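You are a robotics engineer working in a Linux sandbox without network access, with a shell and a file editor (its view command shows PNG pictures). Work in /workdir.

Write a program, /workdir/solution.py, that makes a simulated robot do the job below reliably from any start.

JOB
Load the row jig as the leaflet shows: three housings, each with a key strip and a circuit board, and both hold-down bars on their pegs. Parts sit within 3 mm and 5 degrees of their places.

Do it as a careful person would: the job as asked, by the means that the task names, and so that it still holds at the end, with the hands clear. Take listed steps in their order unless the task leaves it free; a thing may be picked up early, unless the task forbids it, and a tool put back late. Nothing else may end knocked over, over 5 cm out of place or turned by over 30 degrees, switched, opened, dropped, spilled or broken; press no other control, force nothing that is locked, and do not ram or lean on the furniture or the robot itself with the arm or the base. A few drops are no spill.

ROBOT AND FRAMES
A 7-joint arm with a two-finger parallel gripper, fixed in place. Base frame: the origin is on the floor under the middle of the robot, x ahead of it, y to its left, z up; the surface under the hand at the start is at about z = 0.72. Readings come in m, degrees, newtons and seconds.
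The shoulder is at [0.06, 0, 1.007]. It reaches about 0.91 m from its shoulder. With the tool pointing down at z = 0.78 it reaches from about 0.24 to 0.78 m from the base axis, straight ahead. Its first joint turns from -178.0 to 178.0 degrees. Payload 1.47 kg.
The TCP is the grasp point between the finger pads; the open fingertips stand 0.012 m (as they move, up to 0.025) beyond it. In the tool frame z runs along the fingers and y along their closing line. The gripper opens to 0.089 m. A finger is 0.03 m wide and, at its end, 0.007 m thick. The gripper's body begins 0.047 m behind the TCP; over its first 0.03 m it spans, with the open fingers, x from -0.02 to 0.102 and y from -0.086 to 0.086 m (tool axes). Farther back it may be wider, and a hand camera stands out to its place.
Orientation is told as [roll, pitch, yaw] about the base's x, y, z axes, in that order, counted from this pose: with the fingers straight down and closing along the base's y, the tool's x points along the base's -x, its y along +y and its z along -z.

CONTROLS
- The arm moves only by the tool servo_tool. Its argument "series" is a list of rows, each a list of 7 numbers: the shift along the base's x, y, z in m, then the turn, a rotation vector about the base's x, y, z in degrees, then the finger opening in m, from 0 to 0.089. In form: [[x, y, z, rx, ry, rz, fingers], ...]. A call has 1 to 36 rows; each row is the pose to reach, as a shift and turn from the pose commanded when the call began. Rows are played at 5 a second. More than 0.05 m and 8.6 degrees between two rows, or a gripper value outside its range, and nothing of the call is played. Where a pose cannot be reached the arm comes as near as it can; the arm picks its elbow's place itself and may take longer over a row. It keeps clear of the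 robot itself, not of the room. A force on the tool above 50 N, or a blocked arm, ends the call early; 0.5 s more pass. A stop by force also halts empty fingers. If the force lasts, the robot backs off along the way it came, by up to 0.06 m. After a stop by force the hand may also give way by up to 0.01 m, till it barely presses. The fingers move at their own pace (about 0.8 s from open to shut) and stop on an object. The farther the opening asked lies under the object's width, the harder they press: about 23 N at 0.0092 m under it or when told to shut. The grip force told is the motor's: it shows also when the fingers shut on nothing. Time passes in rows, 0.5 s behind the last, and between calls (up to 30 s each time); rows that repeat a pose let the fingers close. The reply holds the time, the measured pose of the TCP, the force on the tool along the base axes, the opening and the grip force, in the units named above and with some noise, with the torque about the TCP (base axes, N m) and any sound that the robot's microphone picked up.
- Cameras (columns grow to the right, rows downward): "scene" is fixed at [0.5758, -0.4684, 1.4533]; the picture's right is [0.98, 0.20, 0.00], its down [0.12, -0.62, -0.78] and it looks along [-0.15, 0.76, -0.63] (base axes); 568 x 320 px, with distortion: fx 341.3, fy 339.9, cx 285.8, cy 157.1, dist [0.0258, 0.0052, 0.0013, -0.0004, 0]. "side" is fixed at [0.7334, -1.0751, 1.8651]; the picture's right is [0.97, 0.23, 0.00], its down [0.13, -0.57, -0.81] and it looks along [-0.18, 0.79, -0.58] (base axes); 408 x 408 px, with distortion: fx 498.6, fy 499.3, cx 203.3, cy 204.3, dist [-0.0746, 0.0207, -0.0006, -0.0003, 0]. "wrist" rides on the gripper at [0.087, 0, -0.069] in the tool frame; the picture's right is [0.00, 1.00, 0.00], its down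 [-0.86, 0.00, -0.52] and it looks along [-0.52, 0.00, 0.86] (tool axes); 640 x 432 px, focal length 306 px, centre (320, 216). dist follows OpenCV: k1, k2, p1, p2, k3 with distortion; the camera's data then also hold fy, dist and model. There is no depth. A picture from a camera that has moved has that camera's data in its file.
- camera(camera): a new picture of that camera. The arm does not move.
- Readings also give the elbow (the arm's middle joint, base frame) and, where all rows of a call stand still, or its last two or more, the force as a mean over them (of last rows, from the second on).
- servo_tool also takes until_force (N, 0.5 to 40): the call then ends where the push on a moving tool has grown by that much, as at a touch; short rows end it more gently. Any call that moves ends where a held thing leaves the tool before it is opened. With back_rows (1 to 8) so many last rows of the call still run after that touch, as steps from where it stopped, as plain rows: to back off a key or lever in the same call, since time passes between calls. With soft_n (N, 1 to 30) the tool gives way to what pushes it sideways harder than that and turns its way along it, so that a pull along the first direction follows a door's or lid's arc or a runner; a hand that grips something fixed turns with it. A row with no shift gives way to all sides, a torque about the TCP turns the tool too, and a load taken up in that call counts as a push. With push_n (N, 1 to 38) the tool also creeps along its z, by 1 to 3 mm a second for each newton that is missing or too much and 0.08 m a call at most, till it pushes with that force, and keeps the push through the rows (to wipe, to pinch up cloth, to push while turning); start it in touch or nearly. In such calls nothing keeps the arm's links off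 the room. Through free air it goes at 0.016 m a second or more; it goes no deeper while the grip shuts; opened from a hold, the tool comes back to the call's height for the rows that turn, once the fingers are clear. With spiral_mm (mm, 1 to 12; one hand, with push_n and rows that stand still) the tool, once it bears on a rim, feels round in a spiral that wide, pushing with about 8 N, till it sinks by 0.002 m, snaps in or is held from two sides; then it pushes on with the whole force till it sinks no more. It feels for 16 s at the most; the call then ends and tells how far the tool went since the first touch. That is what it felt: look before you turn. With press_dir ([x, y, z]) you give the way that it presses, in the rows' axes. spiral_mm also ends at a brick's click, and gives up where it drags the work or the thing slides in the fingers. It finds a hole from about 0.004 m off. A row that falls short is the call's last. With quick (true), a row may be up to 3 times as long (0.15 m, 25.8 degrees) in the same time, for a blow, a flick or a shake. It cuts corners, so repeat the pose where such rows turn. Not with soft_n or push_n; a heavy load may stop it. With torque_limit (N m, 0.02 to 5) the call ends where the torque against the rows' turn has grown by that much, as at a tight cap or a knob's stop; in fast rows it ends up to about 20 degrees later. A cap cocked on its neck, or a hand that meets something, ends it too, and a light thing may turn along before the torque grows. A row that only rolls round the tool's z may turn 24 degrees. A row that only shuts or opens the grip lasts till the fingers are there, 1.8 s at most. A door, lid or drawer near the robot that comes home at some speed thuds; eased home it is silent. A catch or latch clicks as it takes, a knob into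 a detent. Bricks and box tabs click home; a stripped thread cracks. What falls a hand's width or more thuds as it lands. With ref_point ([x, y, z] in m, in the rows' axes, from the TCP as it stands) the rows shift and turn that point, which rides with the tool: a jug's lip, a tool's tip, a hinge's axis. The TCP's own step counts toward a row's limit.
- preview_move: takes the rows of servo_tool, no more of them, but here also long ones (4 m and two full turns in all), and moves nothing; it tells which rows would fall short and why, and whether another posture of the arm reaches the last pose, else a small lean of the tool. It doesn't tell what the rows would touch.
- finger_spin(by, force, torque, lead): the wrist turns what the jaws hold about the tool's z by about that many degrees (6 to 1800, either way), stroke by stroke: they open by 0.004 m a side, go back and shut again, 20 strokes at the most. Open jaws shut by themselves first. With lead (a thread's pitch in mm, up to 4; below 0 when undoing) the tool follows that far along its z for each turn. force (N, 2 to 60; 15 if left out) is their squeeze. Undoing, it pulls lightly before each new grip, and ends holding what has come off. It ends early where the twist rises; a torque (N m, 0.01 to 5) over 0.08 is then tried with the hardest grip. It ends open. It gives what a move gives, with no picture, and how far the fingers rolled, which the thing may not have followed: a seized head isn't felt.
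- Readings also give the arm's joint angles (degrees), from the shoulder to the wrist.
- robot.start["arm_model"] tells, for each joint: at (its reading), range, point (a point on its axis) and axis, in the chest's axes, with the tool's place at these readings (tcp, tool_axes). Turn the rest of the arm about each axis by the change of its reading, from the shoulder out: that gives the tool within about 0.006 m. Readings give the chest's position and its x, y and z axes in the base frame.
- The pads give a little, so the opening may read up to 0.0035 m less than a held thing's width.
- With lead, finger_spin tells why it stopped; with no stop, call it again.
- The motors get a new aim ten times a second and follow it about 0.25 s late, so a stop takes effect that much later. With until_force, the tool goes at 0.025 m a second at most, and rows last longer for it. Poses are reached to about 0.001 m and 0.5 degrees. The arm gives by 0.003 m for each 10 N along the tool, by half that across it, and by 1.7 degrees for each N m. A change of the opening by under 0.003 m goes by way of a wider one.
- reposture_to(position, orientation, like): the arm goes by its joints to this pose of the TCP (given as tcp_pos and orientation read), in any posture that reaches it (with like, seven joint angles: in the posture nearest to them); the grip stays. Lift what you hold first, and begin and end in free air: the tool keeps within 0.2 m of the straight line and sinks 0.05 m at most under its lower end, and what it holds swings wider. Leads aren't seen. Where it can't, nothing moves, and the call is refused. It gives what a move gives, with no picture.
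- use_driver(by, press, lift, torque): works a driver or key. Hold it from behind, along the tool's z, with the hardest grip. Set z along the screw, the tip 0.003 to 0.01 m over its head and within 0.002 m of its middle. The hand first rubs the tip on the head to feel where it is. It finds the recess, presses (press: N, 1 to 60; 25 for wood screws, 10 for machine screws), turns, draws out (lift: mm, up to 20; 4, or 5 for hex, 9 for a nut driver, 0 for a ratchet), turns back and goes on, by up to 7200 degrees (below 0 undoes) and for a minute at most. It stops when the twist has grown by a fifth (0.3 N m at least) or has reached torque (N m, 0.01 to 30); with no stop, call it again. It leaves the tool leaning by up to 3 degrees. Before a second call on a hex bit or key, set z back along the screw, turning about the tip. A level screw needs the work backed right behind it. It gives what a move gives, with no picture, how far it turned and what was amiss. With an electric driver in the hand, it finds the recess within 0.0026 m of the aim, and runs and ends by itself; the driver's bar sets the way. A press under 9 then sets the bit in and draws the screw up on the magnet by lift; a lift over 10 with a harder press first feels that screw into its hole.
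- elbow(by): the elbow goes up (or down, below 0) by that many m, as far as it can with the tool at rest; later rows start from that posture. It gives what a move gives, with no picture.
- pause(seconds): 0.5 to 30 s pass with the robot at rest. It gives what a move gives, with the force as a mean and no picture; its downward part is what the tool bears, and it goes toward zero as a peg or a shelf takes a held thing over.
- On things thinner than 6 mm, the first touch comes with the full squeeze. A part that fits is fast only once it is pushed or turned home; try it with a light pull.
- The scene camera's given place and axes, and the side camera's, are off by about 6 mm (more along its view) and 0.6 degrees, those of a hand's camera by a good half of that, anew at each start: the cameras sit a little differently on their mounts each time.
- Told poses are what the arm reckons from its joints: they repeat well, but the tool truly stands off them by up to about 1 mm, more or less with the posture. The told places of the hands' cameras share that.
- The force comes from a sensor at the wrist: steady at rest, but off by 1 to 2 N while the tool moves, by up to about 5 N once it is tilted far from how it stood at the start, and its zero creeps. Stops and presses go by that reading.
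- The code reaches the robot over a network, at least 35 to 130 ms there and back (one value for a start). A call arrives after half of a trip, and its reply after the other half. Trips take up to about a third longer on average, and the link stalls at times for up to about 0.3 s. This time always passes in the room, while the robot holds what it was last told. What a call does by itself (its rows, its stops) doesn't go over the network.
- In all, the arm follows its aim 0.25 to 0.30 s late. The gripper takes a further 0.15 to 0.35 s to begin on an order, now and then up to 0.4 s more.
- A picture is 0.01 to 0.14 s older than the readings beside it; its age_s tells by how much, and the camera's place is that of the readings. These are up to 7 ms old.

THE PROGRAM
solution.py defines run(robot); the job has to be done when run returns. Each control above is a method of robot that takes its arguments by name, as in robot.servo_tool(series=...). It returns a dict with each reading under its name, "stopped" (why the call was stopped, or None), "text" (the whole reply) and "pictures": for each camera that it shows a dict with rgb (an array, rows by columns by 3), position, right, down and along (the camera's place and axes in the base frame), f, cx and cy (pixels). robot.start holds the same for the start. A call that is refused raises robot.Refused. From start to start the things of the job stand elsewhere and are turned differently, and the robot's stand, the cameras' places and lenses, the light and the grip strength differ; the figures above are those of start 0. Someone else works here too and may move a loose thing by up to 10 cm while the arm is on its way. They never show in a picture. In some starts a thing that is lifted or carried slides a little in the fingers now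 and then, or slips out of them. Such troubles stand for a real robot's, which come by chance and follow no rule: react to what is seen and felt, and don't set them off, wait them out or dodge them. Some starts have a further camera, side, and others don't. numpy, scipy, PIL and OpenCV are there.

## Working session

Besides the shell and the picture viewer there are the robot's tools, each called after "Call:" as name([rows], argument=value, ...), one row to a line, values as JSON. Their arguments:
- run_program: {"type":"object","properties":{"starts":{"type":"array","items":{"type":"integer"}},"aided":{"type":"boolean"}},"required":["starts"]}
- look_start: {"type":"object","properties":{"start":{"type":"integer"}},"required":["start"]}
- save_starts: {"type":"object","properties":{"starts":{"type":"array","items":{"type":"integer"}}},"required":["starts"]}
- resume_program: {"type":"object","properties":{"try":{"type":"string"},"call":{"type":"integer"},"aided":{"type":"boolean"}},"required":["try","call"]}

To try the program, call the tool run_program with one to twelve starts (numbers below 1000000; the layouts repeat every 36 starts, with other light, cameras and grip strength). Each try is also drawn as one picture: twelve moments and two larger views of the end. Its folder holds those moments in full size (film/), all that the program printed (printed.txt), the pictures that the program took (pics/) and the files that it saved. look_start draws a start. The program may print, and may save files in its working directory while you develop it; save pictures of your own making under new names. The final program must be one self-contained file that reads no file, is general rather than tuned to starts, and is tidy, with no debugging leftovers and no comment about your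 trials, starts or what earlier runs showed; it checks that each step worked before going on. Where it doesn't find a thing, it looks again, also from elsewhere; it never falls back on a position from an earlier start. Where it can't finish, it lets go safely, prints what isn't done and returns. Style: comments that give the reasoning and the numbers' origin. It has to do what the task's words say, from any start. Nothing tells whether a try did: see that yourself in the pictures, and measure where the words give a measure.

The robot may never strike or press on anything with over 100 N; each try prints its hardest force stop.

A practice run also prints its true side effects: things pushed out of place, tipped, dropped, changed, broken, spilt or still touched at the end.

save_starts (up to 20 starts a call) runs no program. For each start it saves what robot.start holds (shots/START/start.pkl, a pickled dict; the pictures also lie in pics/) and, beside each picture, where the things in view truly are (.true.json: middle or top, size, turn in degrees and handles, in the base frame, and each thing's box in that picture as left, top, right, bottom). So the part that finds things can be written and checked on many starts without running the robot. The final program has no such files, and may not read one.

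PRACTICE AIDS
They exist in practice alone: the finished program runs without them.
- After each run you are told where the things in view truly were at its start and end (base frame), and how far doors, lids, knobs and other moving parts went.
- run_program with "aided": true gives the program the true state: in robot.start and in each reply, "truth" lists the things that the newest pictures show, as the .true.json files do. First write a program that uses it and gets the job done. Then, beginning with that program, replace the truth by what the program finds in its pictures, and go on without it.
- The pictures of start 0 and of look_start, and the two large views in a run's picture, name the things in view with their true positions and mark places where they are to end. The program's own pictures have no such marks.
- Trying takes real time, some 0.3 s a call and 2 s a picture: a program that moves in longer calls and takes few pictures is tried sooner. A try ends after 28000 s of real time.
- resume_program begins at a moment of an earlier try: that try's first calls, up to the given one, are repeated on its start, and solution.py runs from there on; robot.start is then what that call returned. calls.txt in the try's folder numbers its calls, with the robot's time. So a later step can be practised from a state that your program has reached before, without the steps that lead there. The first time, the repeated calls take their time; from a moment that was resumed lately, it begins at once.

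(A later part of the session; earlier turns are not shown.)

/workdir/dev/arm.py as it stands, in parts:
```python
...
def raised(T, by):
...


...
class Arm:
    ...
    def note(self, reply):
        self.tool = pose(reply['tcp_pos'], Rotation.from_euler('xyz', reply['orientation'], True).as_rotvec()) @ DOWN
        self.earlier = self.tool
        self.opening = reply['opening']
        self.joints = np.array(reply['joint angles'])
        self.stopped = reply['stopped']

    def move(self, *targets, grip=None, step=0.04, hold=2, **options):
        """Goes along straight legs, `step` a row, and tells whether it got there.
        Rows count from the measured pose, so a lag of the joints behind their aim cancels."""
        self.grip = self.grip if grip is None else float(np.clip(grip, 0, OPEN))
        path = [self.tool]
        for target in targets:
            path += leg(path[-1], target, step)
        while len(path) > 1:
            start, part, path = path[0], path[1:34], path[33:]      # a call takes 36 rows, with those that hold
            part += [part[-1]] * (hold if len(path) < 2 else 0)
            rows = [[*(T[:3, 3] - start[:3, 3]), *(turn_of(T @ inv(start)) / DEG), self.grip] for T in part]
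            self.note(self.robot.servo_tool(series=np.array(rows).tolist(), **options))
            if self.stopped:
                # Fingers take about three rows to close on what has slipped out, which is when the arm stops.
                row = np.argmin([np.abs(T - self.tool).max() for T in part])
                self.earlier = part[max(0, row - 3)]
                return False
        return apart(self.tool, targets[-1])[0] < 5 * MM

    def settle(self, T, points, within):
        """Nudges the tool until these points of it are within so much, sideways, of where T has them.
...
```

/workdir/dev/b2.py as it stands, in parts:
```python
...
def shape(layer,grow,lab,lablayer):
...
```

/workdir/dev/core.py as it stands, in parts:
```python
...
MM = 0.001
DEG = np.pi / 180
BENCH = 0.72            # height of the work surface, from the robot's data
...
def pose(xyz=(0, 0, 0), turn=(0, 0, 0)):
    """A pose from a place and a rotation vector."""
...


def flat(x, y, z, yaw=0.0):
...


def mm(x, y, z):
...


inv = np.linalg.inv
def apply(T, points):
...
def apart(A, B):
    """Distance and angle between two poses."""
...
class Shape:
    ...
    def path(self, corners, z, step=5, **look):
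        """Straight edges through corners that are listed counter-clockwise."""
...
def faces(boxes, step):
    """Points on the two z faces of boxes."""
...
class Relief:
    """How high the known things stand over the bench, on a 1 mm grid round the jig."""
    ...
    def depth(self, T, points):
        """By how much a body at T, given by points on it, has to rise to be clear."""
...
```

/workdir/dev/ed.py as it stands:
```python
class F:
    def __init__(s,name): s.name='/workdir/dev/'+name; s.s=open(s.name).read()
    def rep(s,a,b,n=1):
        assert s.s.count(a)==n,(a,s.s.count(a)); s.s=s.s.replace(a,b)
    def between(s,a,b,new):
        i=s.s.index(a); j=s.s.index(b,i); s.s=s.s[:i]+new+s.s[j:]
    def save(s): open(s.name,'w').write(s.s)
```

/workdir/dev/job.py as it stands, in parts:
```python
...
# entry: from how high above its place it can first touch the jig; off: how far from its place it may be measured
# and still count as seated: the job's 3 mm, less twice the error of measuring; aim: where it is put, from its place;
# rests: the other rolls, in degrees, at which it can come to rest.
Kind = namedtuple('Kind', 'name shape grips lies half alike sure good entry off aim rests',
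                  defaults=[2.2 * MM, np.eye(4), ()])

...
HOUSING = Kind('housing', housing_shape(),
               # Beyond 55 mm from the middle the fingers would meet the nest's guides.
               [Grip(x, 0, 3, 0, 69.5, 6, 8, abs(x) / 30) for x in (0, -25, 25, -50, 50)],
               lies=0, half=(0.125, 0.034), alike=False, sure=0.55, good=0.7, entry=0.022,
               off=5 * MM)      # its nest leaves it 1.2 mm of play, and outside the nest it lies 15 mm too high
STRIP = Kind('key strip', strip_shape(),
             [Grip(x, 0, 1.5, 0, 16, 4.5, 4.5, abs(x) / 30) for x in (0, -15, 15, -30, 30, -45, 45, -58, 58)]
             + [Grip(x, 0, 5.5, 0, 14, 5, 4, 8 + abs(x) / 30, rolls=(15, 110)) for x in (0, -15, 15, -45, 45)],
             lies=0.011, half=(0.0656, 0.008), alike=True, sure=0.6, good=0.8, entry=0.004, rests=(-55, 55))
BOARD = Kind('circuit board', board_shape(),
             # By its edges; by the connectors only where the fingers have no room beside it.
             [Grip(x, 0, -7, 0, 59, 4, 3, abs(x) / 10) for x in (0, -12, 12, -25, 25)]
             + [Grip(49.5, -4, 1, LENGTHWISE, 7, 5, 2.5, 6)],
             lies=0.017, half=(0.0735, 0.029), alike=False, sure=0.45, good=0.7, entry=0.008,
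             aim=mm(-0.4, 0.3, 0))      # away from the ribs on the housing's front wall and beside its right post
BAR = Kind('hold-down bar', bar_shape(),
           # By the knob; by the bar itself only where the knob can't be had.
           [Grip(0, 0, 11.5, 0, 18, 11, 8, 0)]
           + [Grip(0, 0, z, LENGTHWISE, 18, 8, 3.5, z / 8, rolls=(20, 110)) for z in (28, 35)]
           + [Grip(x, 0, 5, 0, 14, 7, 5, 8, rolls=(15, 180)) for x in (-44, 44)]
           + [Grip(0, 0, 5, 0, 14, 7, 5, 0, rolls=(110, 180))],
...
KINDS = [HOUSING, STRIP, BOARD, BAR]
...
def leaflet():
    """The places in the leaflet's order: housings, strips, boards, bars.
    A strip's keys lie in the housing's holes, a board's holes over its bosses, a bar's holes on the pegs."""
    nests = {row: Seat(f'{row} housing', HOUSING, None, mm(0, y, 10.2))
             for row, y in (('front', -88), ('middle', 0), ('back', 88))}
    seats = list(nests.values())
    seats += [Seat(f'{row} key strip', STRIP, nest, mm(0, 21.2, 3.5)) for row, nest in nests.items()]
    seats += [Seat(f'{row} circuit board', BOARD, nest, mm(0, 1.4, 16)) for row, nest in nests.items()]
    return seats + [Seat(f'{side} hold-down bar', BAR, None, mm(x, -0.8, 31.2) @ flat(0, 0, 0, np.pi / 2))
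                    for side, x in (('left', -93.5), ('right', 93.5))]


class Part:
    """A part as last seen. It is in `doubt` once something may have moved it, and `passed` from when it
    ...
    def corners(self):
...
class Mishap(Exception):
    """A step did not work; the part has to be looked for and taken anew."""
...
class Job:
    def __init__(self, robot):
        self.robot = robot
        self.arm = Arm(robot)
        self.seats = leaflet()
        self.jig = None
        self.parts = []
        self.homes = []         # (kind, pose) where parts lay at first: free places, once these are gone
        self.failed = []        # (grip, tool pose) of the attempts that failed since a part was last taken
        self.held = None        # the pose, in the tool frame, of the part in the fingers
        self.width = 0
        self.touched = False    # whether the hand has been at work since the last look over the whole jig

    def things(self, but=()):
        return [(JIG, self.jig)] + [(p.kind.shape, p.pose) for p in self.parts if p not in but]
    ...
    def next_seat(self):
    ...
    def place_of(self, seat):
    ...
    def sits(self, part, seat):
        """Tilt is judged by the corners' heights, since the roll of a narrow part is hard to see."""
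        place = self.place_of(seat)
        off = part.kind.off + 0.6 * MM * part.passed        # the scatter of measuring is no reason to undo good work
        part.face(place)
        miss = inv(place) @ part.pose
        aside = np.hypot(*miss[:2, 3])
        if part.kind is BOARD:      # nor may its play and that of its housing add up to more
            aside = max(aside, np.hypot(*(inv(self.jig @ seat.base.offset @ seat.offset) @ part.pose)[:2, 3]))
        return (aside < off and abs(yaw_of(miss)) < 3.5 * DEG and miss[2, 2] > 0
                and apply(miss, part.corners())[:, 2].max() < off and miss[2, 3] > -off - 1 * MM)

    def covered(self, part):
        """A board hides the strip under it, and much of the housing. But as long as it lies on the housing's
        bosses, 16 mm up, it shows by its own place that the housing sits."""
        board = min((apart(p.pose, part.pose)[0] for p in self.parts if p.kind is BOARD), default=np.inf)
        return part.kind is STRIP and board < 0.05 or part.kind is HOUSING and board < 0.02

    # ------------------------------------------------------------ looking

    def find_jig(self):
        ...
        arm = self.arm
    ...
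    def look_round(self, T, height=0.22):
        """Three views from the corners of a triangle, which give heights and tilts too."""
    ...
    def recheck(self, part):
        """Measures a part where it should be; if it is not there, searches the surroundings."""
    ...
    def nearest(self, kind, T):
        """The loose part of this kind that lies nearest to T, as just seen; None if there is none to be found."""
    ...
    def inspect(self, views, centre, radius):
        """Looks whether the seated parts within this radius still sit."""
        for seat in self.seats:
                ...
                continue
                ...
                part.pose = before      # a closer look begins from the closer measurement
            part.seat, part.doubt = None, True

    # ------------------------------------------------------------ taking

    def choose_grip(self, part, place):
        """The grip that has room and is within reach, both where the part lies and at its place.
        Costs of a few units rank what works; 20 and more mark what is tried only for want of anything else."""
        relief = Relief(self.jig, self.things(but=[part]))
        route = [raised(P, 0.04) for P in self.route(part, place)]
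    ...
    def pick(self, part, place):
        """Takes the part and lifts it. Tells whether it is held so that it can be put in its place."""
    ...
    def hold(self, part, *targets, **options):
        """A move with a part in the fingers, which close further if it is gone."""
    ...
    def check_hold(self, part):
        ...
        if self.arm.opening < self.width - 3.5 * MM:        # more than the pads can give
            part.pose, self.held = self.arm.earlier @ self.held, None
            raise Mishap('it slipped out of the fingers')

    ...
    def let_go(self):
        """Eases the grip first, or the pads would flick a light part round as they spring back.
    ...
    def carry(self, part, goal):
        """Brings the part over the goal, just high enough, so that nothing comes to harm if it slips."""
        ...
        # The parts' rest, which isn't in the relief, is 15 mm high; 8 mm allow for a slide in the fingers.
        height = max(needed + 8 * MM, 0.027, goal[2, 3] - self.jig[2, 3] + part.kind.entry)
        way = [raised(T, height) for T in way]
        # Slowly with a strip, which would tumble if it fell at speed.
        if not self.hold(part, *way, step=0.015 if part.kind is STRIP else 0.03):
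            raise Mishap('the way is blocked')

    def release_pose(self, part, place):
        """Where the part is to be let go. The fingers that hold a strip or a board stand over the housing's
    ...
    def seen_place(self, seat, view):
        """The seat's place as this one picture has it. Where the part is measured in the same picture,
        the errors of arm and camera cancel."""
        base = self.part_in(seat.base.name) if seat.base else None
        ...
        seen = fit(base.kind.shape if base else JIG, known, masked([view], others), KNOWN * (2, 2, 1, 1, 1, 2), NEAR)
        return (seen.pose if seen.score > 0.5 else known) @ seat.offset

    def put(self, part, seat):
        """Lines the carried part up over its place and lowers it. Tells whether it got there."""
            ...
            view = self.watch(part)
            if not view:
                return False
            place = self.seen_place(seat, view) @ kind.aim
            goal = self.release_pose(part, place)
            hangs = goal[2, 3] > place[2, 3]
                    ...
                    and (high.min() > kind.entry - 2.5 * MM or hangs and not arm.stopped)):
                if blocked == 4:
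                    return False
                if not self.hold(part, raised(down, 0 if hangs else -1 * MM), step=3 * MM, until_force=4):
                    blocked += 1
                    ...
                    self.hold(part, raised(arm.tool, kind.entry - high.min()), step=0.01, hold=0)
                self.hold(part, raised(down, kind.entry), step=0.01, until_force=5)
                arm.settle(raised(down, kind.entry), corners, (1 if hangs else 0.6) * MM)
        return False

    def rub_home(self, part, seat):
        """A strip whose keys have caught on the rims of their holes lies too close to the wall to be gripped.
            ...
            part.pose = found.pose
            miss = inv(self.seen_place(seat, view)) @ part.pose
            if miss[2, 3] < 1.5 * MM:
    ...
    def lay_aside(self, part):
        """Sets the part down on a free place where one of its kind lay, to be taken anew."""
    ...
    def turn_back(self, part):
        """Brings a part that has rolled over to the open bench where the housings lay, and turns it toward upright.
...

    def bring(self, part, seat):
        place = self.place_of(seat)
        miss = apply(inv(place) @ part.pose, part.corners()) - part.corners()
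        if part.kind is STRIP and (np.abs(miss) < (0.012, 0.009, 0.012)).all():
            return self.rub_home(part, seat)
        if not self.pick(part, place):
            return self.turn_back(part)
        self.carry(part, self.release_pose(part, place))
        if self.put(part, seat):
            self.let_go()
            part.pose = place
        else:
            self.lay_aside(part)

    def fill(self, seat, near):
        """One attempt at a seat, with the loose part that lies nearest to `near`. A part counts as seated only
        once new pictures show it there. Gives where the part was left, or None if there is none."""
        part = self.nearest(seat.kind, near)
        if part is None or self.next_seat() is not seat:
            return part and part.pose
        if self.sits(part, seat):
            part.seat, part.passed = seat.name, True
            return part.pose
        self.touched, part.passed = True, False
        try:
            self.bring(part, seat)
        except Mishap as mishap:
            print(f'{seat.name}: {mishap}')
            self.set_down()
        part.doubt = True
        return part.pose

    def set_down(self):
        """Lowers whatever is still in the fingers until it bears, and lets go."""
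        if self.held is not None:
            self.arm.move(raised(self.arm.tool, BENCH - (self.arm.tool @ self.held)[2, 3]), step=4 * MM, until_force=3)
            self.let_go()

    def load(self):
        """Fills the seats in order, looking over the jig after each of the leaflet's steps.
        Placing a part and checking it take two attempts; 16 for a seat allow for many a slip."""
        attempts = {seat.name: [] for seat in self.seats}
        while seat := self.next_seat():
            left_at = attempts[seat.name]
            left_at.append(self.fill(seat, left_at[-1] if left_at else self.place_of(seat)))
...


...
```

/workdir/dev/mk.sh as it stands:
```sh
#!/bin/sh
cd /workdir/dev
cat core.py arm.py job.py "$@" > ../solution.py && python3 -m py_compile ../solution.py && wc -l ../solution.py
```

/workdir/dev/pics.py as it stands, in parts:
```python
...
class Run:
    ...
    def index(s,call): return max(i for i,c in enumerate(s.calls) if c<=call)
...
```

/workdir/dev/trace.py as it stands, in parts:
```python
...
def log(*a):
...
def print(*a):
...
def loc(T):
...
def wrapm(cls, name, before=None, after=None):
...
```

```bash
cd /workdir/dev && cat > e9.py <<'EOF'
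from ed import F
f=F('job.py')
f.rep("""less twice the error of measuring; aim: where it is put, from its place;
# rests: the other rolls, in degrees, at which it can come to rest.
Kind = namedtuple('Kind', 'name shape grips lies half alike sure good entry off aim rests',
                  defaults=[2.2 * MM, np.eye(4), ()])""","""less twice the error of measuring;
# rests: the other rolls, in degrees, at which it can come to rest.
Kind = namedtuple('Kind', 'name shape grips lies half alike sure good entry off rests', defaults=[2.2 * MM, ()])""")
f.rep("""half=(0.0735, 0.029), alike=False, sure=0.45, good=0.7, entry=0.008,
             aim=mm(-0.4, 0.3, 0))      # away from the ribs on the housing's front wall and beside its right post
""","""half=(0.074, 0.0295), alike=False, sure=0.5, good=0.75, entry=0.008)
""")
f.rep("BOARD, nest, mm(0, 1.4, 16))","BOARD, nest, mm(-0.5, 1.85, 16.3))")
f.rep("""        self.jig = None
        self.parts = []
""","""        self.attempts = {seat.name: [] for seat in self.seats}      # where each attempt left its part
        self.jig = None
        self.parts = []
""")
f.rep("""        self.touched = False    # whether the hand has been at work since the last look over the whole jig
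""","""        self.touched = False    # whether the hand has been at work since the last look over the whole jig
        self.upset = False      # whether something has gone wrong since then
""")
f.rep("""        off = part.kind.off + 0.6 * MM * part.passed        # the scatter of measuring is no reason to undo good work
""","""        # The scatter of measuring is no reason to undo good work, or to go on and on over a near miss.
        off = part.kind.off + 0.1 * MM * (6 if part.passed else min(6, len(self.attempts[seat.name])))
""")
f.between("        board = min((apart(p.pose, part.pose)[0]","\n    # ------------------------------------------------------------ looking",
"""        boards = [(inv(part.pose) @ p.pose)[:3, 3] for p in self.parts if p.kind is BOARD]
        return any(part.kind is STRIP and np.linalg.norm(at) < 0.05
                   or part.kind is HOUSING and np.linalg.norm(at - (0, 0, 0.016)) < 0.008 for at in boards)

    def in_the_way(self, seat):
        \"\"\"A board or a bar that lies over the place of a part which belongs under it, or None.\"\"\"
        place, points = self.place_of(seat), faces(seat.kind.shape.boxes, 5 * MM)
        later = KINDS[max(2, KINDS.index(seat.kind) + 1):]
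        return next((p for p in self.parts if p.kind in later
                     and Relief(self.jig, [(p.kind.shape, p.pose)]).depth(place, points) > 0), None)
""")
f.rep("""            part.seat, part.doubt = None, True

    # ------------------------------------------------------------ taking
""","""            part.seat, part.doubt = None, True

    def inspect_all(self):
        self.touched = self.upset = False
        self.inspect(self.look_round(self.jig, 0.25), self.jig, 0.2)

    # ------------------------------------------------------------ taking
""")
f.rep("""        height = max(needed + 8 * MM, 0.027, goal[2, 3] - self.jig[2, 3] + part.kind.entry)
""","""        height = max(needed + 8 * MM, 0.027, max(goal[2, 3] + part.kind.entry, part.pose[2, 3]) - self.jig[2, 3])
""")
f.rep("""        \"\"\"The seat's place as this one picture has it. Where the part is measured in the same picture,
        the errors of arm and camera cancel.\"\"\"""","""        \"\"\"The seat's place as this one picture has it, and how well what bears it is made out.
        Where the part is measured in the same picture, the errors of arm and camera cancel.\"\"\"""")
f.rep("        return (seen.pose if seen.score > 0.5 else known) @ seat.offset\n",
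      "        return (seen.pose if seen.score > 0.5 else known) @ seat.offset, seen.score\n")
f.rep("""            if not view:
                return False
            place = self.seen_place(seat, view) @ kind.aim
""","""            if not view or blocked == 5:
                return False
            place, score = self.seen_place(seat, view)
            if seat.base and score < 0.3:       # no better than chance: the housing is gone from its nest
                return False
""")
f.rep("""                if blocked == 4:
                    return False
""","")
f.rep("""                self.hold(part, raised(down, kind.entry), step=0.01, until_force=5)
                arm.settle(raised(down, kind.entry), corners, (1 if hangs else 0.6) * MM)
""","""                if self.hold(part, raised(down, kind.entry), step=0.01, until_force=5):
                    arm.settle(raised(down, kind.entry), corners, (1 if hangs else 0.6) * MM)
                else:
                    blocked += 1
""")
f.rep("miss = inv(self.seen_place(seat, view)) @ part.pose","miss = inv(self.seen_place(seat, view)[0]) @ part.pose")
f.between("    def bring(self, part, seat):","    def set_down(self):",'''    def bring(self, part, seat):
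        place = self.place_of(seat)
        miss = apply(inv(place) @ part.pose, part.corners()) - part.corners()
        if part.kind is STRIP and (np.abs(miss) < (0.012, 0.009, 0.012)).all():
            return self.rub_home(part, seat)
        if not self.pick(part, place):
            return self.turn_back(part)
        self.carry(part, self.release_pose(part, place))
        if not self.put(part, seat):
            self.hold(part, raised(self.arm.tool, 0.015), step=0.01)
            self.lay_aside(part)
            raise Mishap('it does not go into its place')
        self.let_go()
        part.pose = place

    def take_away(self, part):
        if part.doubt:
            return self.recheck(part)
        if not self.pick(part, part.pose):
            return self.turn_back(part)
        self.lay_aside(part)

    def fill(self, seat, near):
        """One attempt at a seat, with the loose part that lies nearest to `near`. A part counts as seated only
        once new pictures show it there. Gives where the part was left, or None if there is none."""
        part = self.nearest(seat.kind, near)
        if self.upset:      # what falls or catches may drag other parts along
            self.inspect_all()
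        if self.next_seat() is not seat:
            return part.pose if part else near
        if part and self.sits(part, seat):
            part.seat, part.passed = seat.name, True
            return part.pose
        obstacle = self.in_the_way(seat)
        moved = obstacle or part
        if moved is None:
            return None
        self.touched, moved.seat, moved.passed = True, None, False
        try:
            if obstacle:
                self.take_away(obstacle)
            else:
                self.bring(part, seat)
        except Mishap as mishap:
            print(f'{moved.kind.name}: {mishap}')
            self.set_down()
            self.upset = True
        moved.doubt = True
        return part.pose if part else near

''')
f.between("        attempts = {seat.name: [] for seat in self.seats}\n        while","        while seat","")
f.rep("left_at = attempts[seat.name]","left_at = self.attempts[seat.name]")
f.rep("""                    self.touched = False
                    self.inspect(self.look_round(self.jig, 0.25), self.jig, 0.2)
""","""                    self.inspect_all()
""")
f.save()
EOF
python3 e9.py && grep -n "def take_away" -B3 -A45 job.py | head -70
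```

```text
663-        self.let_go()
664-        part.pose = place
665-
666:    def take_away(self, part):
667-        if part.doubt:
668-            return self.recheck(part)
669-        if not self.pick(part, part.pose):
670-            return self.turn_back(part)
671-        self.lay_aside(part)
672-
673-    def fill(self, seat, near):
674-        """One attempt at a seat, with the loose part that lies nearest to `near`. A part counts as seated only
675-        once new pictures show it there. Gives where the part was left, or None if there is none."""
676-        part = self.nearest(seat.kind, near)
677-        if self.upset:      # what falls or catches may drag other parts along
678-            self.inspect_all()
679-        if self.next_seat() is not seat:
680-            return part.pose if part else near
681-        if part and self.sits(part, seat):
682-            part.seat, part.passed = seat.name, True
683-            return part.pose
684-        obstacle = self.in_the_way(seat)
685-        moved = obstacle or part
686-        if moved is None:
687-            return None
688-        self.touched, moved.seat, moved.passed = True, None, False
689-        try:
690-            if obstacle:
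691-                self.take_away(obstacle)
692-            else:
693-                self.bring(part, seat)
694-        except Mishap as mishap:
695-            print(f'{moved.kind.name}: {mishap}')
696-            self.set_down()
697-            self.upset = True
698-        moved.doubt = True
699-        return part.pose if part else near
700-
701-    def set_down(self):
702-        """Lowers whatever is still in the fingers until it bears, and lets go."""
703-        if self.held is not None:
704-            self.arm.move(raised(self.arm.tool, BENCH - (self.arm.tool @ self.held)[2, 3]), step=4 * MM, until_force=3)
705-            self.let_go()
706-
707-    def load(self):
708-        """Fills the seats in order, looking over the jig after each of the leaflet's steps.
709-        Placing a part and checking it take two attempts; 16 for a seat allow for many a slip."""
710-        while seat := self.next_seat():
711-            left_at = self.attempts[seat.name]
```

```bash
cd /workdir/dev && cat > e10.py <<'EOF'
from ed import F
f=F('job.py')
f.rep("""    def bring(self, part, seat):
        place = self.place_of(seat)
""","""    def bring(self, part, seat):
        \"\"\"Brings the part to the seat. One that is not of the seat's kind is taken away from it.\"\"\"
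        if part.kind is not seat.kind:
            return self.lay_aside(part) if self.pick(part, part.pose) else self.turn_back(part)
        place = self.place_of(seat)
""")
f.between("    def take_away(self, part):","    def set_down(self):",'''    def handle(self, part, seat):
        self.touched, part.seat, part.passed = True, None, False
        try:
            self.bring(part, seat)
        except Mishap as mishap:
            print(f'{part.kind.name} (working on the {seat.name}): {mishap}')
            self.set_down()
            self.upset = True
        part.doubt = True

    def fill(self, seat, near):
        """One attempt at a seat, with the loose part that lies nearest to `near`. A part counts as seated only
        once new pictures show it there. Gives where to go on looking, or None if nothing is left to try."""
        part = self.nearest(seat.kind, near)
        if self.upset:      # what falls or catches may drag other parts along
            self.inspect_all()
        if self.next_seat() is not seat:        # an earlier step has come undone
            return part.pose if part else near
        obstacle = self.in_the_way(seat)
        if part and self.sits(part, seat):
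            part.seat, part.passed = seat.name, True
        elif obstacle and obstacle.doubt:
            self.recheck(obstacle)
        elif obstacle or part:
            self.handle(obstacle or part, seat)
        else:
            return None
        return part.pose if part else near

''')
f.rep("""print(f'{part.kind.name} (working on the {seat.name}): {mishap}')""","""print(f'{seat.name if part.kind is seat.kind else part.kind.name}: {mishap}')""")
f.save()
EOF
python3 e10.py && cat cfg.py inject.py; python3 - <<'EOF'
import sys; sys.path.insert(0,'/workdir/dev')
import pickle
r=pickle.load(open('/workdir/dev/boards.pkl','rb')); print(r['058_start400']['gain'], r['058_start412']['gain'])
EOF
```

```text
DROPS = {'housing': (1, 0.3), 'key strip': (1, 0.6), 'circuit board': (2, 0.8), 'hold-down bar': (2, 0.9)}; SEATS = 11

# ======== dev fault injection: parts fall during a carry ========
_rng = np.random.default_rng()
_drop = [None]; _drops = {}
_carry = Job.carry
def _carry2(self, part, goal):
    name = self.next_seat().name
    n, p = DROPS.get(part.kind.name, (0, 0))
    if _drops.get(name, 0) < n and _rng.random() < p and apart(part.pose, goal)[0] > 0.03:
        _drops[name] = _drops.get(name, 0) + 1; _drop[0] = self.width
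    try: _carry(self, part, goal)
    finally: _drop[0] = None
Job.carry = _carry2
def _servo(self, **k):
    _calls[0] += 1
    if _drop[0] is None: return self._r.servo_tool(**k)
    w, _drop[0] = _drop[0], None
    rows = [list(r) for r in k['series']]; at = int(_rng.integers(1, max(2, len(rows) - 2))); g = rows[0][6]
    rows = (rows + [rows[-1]] * 3)[:at + 3]
    rows = [r[:6] + [min(OPEN, w + 0.005) if i >= at else g] for i, r in enumerate(rows)]
    self._r.servo_tool(series=rows)
    r = self._r.servo_tool(series=[[0] * 6 + [g]])
    r['stopped'] = f'INJECTED: left the tool in row {at} of {len(k["series"])}'
    return r
_R.servo_tool = _servo
_leaflet = leaflet
def leaflet(): return _leaflet()[:SEATS]
[1.1069602 1.0828025 1.1721888] [0.9085832  0.8999545  0.99606335]
```

```bash
cd /workdir/dev && cat > res400.py <<'EOF'

def _g(s, r, t): s.arm.gain = np.array([1.107, 1.083, 1.172])
wrapm(Job, 'find_jig', after=_g)
def _fp(s, r, t):
    s.homes = [(BOARD, flat(x, -0.32, BENCH + 0.017, -90 * DEG)) for x in (0.305, 0.383, 0.461)] + [(HOUSING, flat(x, 0.25, BENCH, -90 * DEG)) for x in (0.305, 0.417, 0.55)] \
        + [(STRIP, flat(x, -0.32, BENCH + 0.011, -90 * DEG)) for x in (0.518, 0.551, 0.585)] + [(k, T) for k, T in s.homes if k is BAR]
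    s.parts = [p for p in s.parts if p.kind in (BOARD, BAR) and apart(p.pose, s.jig @ mm(0, -86, 26))[0] > 0.01]
    for seat in s.seats[:7]:
        p = Part(seat.kind, s.place_of(seat)); p.seat, p.passed = seat.name, True; s.parts.append(p)
    s.upset = UPSET
    log('RESUMED', [(p.kind.name, loc(p.pose)) for p in s.parts if not p.seat])
wrapm(Job, 'find_parts', after=_fp)
EOF
echo "UPSET=False" > cfg3.py; ./mk.sh trace.py cfg3.py res400.py
```

```text
1518 ../solution.py
```

Call:
resume_program(try="058_start400", call=419)

```text
start 400: the program ran to its end; ended at 1133 s after 330 calls; force stops 2, the hardest at 75 N; side effects: none; picture: runs/059_start400/film.png
truly, at the start (base frame, m): control panel housing middle [0.305, 0.25, 0.735], turned -95.0 degrees; rubber key strip middle [0.518, -0.317, 0.735], turned -89.0 degrees; display circuit board middle [0.305, -0.321, 0.738], turned -90.0 degrees; control panel housing middle [0.417, 0.24, 0.735], turned -91.0 degrees; rubber key strip middle [0.551, -0.319, 0.735], turned -90.0 degrees; display circuit board middle [0.383, -0.32, 0.738], turned -88.0 degrees; control panel housing middle [0.55, 0.259, 0.735], turned 108.0 degrees; rubber key strip middle [0.585, -0.321, 0.735], turned -89.0 degrees; display circuit board middle [0.461, -0.319, 0.738], turned -90.0 degrees; hold-down bar middle [0.442, -0.434, 0.735], turned -90.0 degrees; hold-down bar middle [0.468, -0.498, 0.735], turned 87.0 degrees; leaflet middle [0.721, -0.132, 0.853], turned -90.0 degrees
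truly, at the end (base frame, m): control panel housing middle [0.431, -0.069, 0.745], turned -90.0 degrees; rubber key strip middle [0.363, -0.07, 0.737], turned -90.0 degrees; display circuit board middle [0.344, -0.069, 0.747], turned -90.0 degrees; control panel housing middle [0.342, -0.071, 0.745], turned -90.0 degrees; rubber key strip middle [0.452, -0.069, 0.737], turned -90.0 degrees; display circuit board middle [0.433, -0.068, 0.747], turned -90.0 degrees; control panel housing middle [0.519, -0.07, 0.745], turned -90.0 degrees; rubber key strip middle [0.541, -0.069, 0.737], turned -90.0 degrees; display circuit board middle [0.522, -0.069, 0.747], turned -89.0 degrees; hold-down bar middle [0.431, 0.024, 0.765], turned -90.0 degrees; hold-down bar middle [0.43, -0.163, 0.765], turned 90.0 degrees; leaflet middle [0.721, -0.132, 0.853], turned -90.0 degrees; foam parts rest middle [0.433, -0.32, 0.727], turned -89.0 degrees
['[330] PRINT The jig is loaded.\n']
```

```bash
cd /workdir && cut -c1-230 runs/059_start400/log.txt | grep -v "  fit " | head -90
```

```text
[7]     elbow J3 -47.9 -> -37.4 None
[11] jig True 431.1 -70.0 719.9 -0.1 0.0 -90.0 fix 0.4 3.7 -4.6 0.1 0.1 0.2 [4.29 4.15 3.89] cpu 0.5
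[11] sweep False
[12]     elbow J3 -37.5 -> -37.6 None
[19]     elbow J3 -39.9 -> -39.9 None
[22]     elbow J3 -56.3 -> -56.3 None
[23]     swing J [19.1, 1.5, -55.3, 102.1, 18.1, 90.2, -128.3]
[28]     elbow J3 -33.7 -> -33.7 None
[30]   scan housing cpu 8.2 ['(-0.3 11.9 24.3 -1.4 -1.6 7.6)', '(0.7 90.1 7.8 2.3 -1.4 -0.4)']
[30]   scan key strip cpu 2.2 ['(-2.4 33.4 26.7 -0.8 -1.8 7.9)', '(-1.0 111.8 13.5 15.9 -0.1 -0.0)', '(628.8 -78.1 5.5 67.7 -2.7 88.7)']
[30]   scan circuit board cpu 3.6 ['(202.7 -14.8 23.5 6.0 4.3 14.0)', '(-0.9 -86.6 25.9 -2.6 0.1 0.2)', '(248.9 30.6 17.1 0.2 0.4 0.0)']
[30]   scan hold-down bar cpu 0.8 ['(364.3 10.5 -1.2 0.6 -0.1 89.9)', '(427.5 36.6 -0.5 0.5 -0.1 87.1)']
[30] RESUMED [('circuit board', '(202.7 -14.8 23.5 6.0 4.3 14.0)'), ('circuit board', '(248.9 30.6 17.1 0.2 0.4 0.0)'), ('hold-down bar', '(364.3 10.5 -1.2 0.6 -0.1 89.9)'), ('hold-down bar', '(427.5 36.6 -0.5 0.5 -0.1 87.1)')]
[30] FILL middle circuit board t 691.9
[30]   grip (202.7 -14.8 23.5 6.0 4.3 14.0) (0, 0, -7)   0.0 0.0 14.0 0.0 -0.0 180.0 short 0.0 stretch 0.575
[31]     elbow J3 -30.3 -> -18.6 None
[35]     STOP stopped in row 6: the force on the tool changed by as much as was aske F [-0.6, -0.1, 0.9] g 0.0669 J [-32.9, 18.5, -6.4, 132.7, 18.7, 30.1, 20.4]
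[38]     watch True (202.1 -14.6 41.4 7.4 4.6 14.3) slide 0.0 -0.1 -0.7 1.5 0.5 -0.3 g 0.0593 J3,7 [-7.4, 21.9]
[39]     STOP stopped in row 12: the force on the tool passed its limit at 75 N (the F [-0.9, 5.3, -0.6] g 0.0467 J [-8.8, 3.6, -8.9, 143.2, -1.2, 30.1, 79.4]
[39] PRINT middle circuit board: it slipped out of the fingers
[39] FILL middle circuit board t 721.1
[39]   recheck circuit board (57.4 1.7 51.3 -0.0 0.0 -0.0)
[46]   scan circuit board cpu 2.4 ['(248.9 30.6 17.1 0.2 0.4 0.0)', '(10.7 -18.8 27.7 2.5 12.4 14.4)']
[46]   inspect  
[52]   inspect ho1.6:0.21/2.7 ho88.6:0.39/2.3 bo-86.6:0.85/2.8 LOST
[52] FILL middle housing t 736.7
[52]   recheck housing (0.0 0.0 10.2 0.0 0.0 -0.0)
[58]   scan housing cpu 8.6 ['(-16.0 54.6 28.4 9.9 -4.6 28.0)']
[58]   inspect  
[58]   grip (10.7 -18.8 27.7 2.5 12.4 14.4) (49.5, -4, 1) L  49.5 -4.0 25.7 0.0 -0.0 -90.0 short 0.0 stretch 0.515
[65]     watch True (11.0 -19.1 48.3 2.1 12.4 14.3) slide -0.4 -0.0 0.1 -0.1 0.1 0.0 g 0.0068 J3,7 [-55.8, -66.8]
[65]   LAY ASIDE
[70] FILL middle housing t 775.0
[70]   grip (-16.0 54.6 28.4 9.9 -4.6 28.0) (0, 0, 3)   0.0 0.0 21.6 0.0 -0.0 180.0 short 0.0 stretch 0.470
[72]     elbow J3 -56.7 -> -25.3 None
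[79]     watch True (-16.5 55.0 48.1 10.2 -4.6 28.2) slide -0.3 -0.1 0.1 0.4 -0.1 0.4 g 0.0695 J3,7 [-8.6, 45.2]
[81]     watch True (-0.5 0.5 61.2 -0.1 -0.4 0.2) slide 0.2 -0.1 0.2 0.0 -0.2 -0.1 g 0.0695 J3,7 [-7.2, 79.8]
[86]     watch True (0.1 0.6 32.3 -0.1 -0.1 0.0) slide 0.1 -0.0 0.1 0.0 -0.1 0.0 g 0.0695 J3,7 [-7.1, 78.1]
[87]     STOP stopped in row 10: the force on the tool changed by as much as was ask F [-0.9, -0.1, 0.1] g 0.0695 J [-3.5, 10.1, -6.6, 147.6, 3.5, 23.0, 77.1]
[88]     watch True (-0.7 0.2 10.1 0.1 -0.1 -0.0) slide 0.0 0.0 0.1 0.1 0.0 -0.0 g 0.0695 J3,7 [-6.6, 77.1]
[88]   put True -0.7 0.2 -0.1 0.1 -0.1 -0.0
[91] FILL middle housing t 803.7
[91]   recheck housing (0.0 0.0 10.2 0.0 0.0 -0.0)
[98]   inspect  LOST
[98] DONE middle housing -0.3 0.9 -0.5 0.5 0.0 0.0
[98] FILL back housing t 810.9
[98] sweep True
[101]     elbow J3 -30.9 -> -30.9 None
[104]     elbow J3 -37.2 -> -6.0 None
[113]     elbow J3 -30.2 -> -30.2 None
[116]     elbow J3 -42.8 -> -42.8 None
[119]     elbow J3 -39.0 -> -20.0 None
[127]   scan housing cpu 45.8 ['(-0.4 88.5 10.3 0.5 -0.1 -0.0)']
[127] DONE back housing -0.4 0.5 0.1 0.5 -0.1 -0.0
[133]   inspect ho0.9:0.75/2.9 ho88.9:0.79/2.3 bo-86.5:0.85/2.8 
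[133] FILL middle key strip t 889.1
[133]   recheck key strip (0.0 21.2 13.7 0.0 0.0 -0.0)
[139]   inspect ho0.8:0.75/2.6 
[139] DONE middle key strip -0.1 -0.5 -0.9 0.4 -0.2 0.3
[139] FILL back key strip t 895.6
[139]   recheck key strip (-0.0 109.2 13.7 0.0 0.0 -0.0)
[145]   inspect ho88.3:0.75/2.7 
[145] DONE back key strip -0.8 0.7 -0.7 2.0 -0.2 0.1
[145] FILL middle circuit board t 902.1
[145]   recheck circuit board (249.5 -48.1 17.7 0.1 -0.0 0.0)
[151]   inspect  
[151]   grip (249.1 -48.1 16.7 0.5 0.0 0.0) (0, 0, -7)   0.0 0.0 14.0 0.0 -0.0 180.0 short 0.0 stretch 0.581
[158]     watch True (249.2 -47.1 36.7 0.0 -0.1 -0.1) slide -0.4 -0.1 0.1 0.1 0.2 0.0 g 0.0593 J3,7 [-12.8, 40.6]
[160]     watch True (-0.7 1.5 49.3 0.3 0.4 0.4) slide -0.2 0.0 -0.0 -0.1 0.2 0.1 g 0.0593 J3,7 [-3.8, 78.4]
[162]     watch True (-1.0 3.0 45.3 -0.1 -0.0 -0.1) slide 0.0 -0.0 0.0 -0.1 0.0 0.0 g 0.0593 J3,7 [-3.8, 79.9]
[169]     watch True (-1.1 2.7 37.3 0.0 0.0 -0.2) slide -0.0 0.1 -0.0 0.2 0.0 -0.1 g 0.0593 J3,7 [-3.8, 79.7]
[181]     watch True (-0.3 3.1 37.8 0.0 -0.0 0.4) slide -0.0 -0.0 0.0 -0.0 -0.1 0.0 g 0.0593 J3,7 [-3.8, 79.1]
[193]     watch True (-1.3 2.1 38.6 -0.0 -0.1 -0.1) slide 0.0 0.0 0.0 -0.1 -0.0 -0.0 g 0.0593 J3,7 [-3.9, 79.6]
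[193]   put True -0.4 -0.4 12.1 -0.0 -0.1 -0.2
[196] FILL middle circuit board t 963.1
[196]   recheck circuit board (-0.8 2.5 26.5 0.0 0.0 0.1)
[203]   inspect  
[203] DONE middle circuit board -0.2 0.0 0.0 0.0 0.1 -0.2
[203] FILL back circuit board t 970.2
[203]   grip (248.9 30.6 17.1 0.2 0.4 0.0) (0, 0, -7)   0.0 0.0 14.0 0.0 -0.0 180.0 short 0.0 stretch 0.675
[210]     watch True (249.2 31.8 36.5 0.2 -0.0 -0.7) slide 0.3 -0.1 -0.3 -0.1 -0.3 -0.3 g 0.0593 J3,7 [-5.7, 48.5]
[212]     watch True (-0.7 89.5 49.9 -0.0 0.2 0.2) slide -0.0 0.0 0.1 -0.1 0.2 0.1 g 0.0593 J3,7 [-1.3, 79.9]
[215]     watch True (-1.1 90.7 46.5 -0.2 -0.0 0.1) slide 0.1 -0.0 0.1 -0.1 -0.2 0.0 g 0.0593 J3,7 [-1.3, 80.0]
[217]     watch True (-0.9 90.8 37.9 0.2 -0.3 0.1) slide 0.0 0.0 0.1 0.0 -0.0 -0.0 g 0.0593 J3,7 [-1.4, 80.2]
[228]     watch True (-0.9 90.8 38.0 -0.2 0.1 0.2) slide -0.0 -0.0 -0.1 -0.0 0.1 0.1 g 0.0593 J3,7 [-1.3, 79.8]
[228]   put True -0.0 1.0 11.5 -0.2 0.1 0.2
[231] FILL back circuit board t 1006.2
[231]   recheck circuit board (-0.8 89.9 26.5 -0.0 0.0 0.0)
[238]   inspect  
[238] DONE back circuit board 0.1 0.8 0.4 0.4 -0.2 0.5
```

```bash
cd /workdir/dev && cat > e11.py <<'EOF'
from ed import F
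f=F('job.py')
f.rep("""        # Slowly with a strip, which would tumble if it fell at speed.
        if not self.hold(part, *way, step=0.015 if part.kind is STRIP else 0.03):
""","""        # So low over the work, the arm goes at the pace at which a touch stops it; 12 N is twice the sensor's error.
        if not self.hold(part, *way, until_force=12):
""")
f.rep("""            part.pose, self.held = self.arm.earlier @ self.held, None
""","""            self.held = None
""")
f.save()
f=F('arm.py')
f.rep("        self.earlier = self.tool\n","")
f.between("                # Fingers take about three rows","                return False","")
f.save()
EOF
python3 e11.py && grep -n "earlier" *.py | grep -v "_v[0-9]" | grep -v "^e[0-9]*.py"; echo "UPSET=True" > cfg3.py; ./mk.sh trace.py cfg3.py res400.py
```

```text
job.py:685:        if self.next_seat() is not seat:        # an earlier step has come undone
1514 ../solution.py
```

Call:
resume_program(try="058_start400", call=419)

```text
start 400: the program ran to its end; ended at 1097 s after 279 calls; force stops 0; side effects: none; picture: runs/060_start400/film.png
truly, at the start (base frame, m): control panel housing middle [0.305, 0.25, 0.735], turned -95.0 degrees; rubber key strip middle [0.518, -0.317, 0.735], turned -89.0 degrees; display circuit board middle [0.305, -0.321, 0.738], turned -90.0 degrees; control panel housing middle [0.417, 0.24, 0.735], turned -91.0 degrees; rubber key strip middle [0.551, -0.319, 0.735], turned -90.0 degrees; display circuit board middle [0.383, -0.32, 0.738], turned -88.0 degrees; control panel housing middle [0.55, 0.259, 0.735], turned 108.0 degrees; rubber key strip middle [0.585, -0.321, 0.735], turned -89.0 degrees; display circuit board middle [0.461, -0.319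, 0.738], turned -90.0 degrees; hold-down bar middle [0.442, -0.434, 0.735], turned -90.0 degrees; hold-down bar middle [0.468, -0.498, 0.735], turned 87.0 degrees; leaflet middle [0.721, -0.132, 0.853], turned -90.0 degrees
truly, at the end (base frame, m): control panel housing middle [0.432, -0.071, 0.745], turned -90.0 degrees; display circuit board middle [0.344, -0.069, 0.747], turned -90.0 degrees; control panel housing middle [0.342, -0.07, 0.745], turned -90.0 degrees; rubber key strip middle [0.452, -0.071, 0.737], turned -90.0 degrees; display circuit board middle [0.433, -0.07, 0.747], turned -90.0 degrees; control panel housing middle [0.52, -0.07, 0.745], turned -90.0 degrees; rubber key strip middle [0.541, -0.069, 0.737], turned -90.0 degrees; display circuit board middle [0.522, -0.069, 0.747], turned -90.0 degrees; hold-down bar middle [0.43, 0.023, 0.765], turned -90.0 degrees; hold-down bar middle [0.429, -0.164, 0.765], turned 90.0 degrees; leaflet middle [0.721, -0.132, 0.853], turned -90.0 degrees; foam parts rest middle [0.433, -0.32, 0.727], turned -89.0 degrees
['[279] PRINT The jig is loaded.\n']
```

```bash
cd /workdir/dev && cp core.py core_v10.py && cp arm.py arm_v10.py && cp job.py job_v10.py && ./mk.sh trace.py && cat summ.sh lg.sh
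```

```text
1501 ../solution.py
#!/bin/sh
# summ.sh RUN: the eventful lines of each start
for d in /workdir/runs/$1_start*; do echo "== ${d##*/} $(tail -1 $d/log.txt)"; grep -E "LOST|INJ|RUB|PRINT|LAY|put False|sweep True|swing|watch False" $d/log.txt | cut -c1-${2:-110} | head -${3:-12}; done
#!/bin/sh
cut -c1-${2:-170} ../runs/$1*/log.txt | grep -v "elbow\|watch\|inspect\|recheck\|      fit\|FILL" | head -${3:-50}
```

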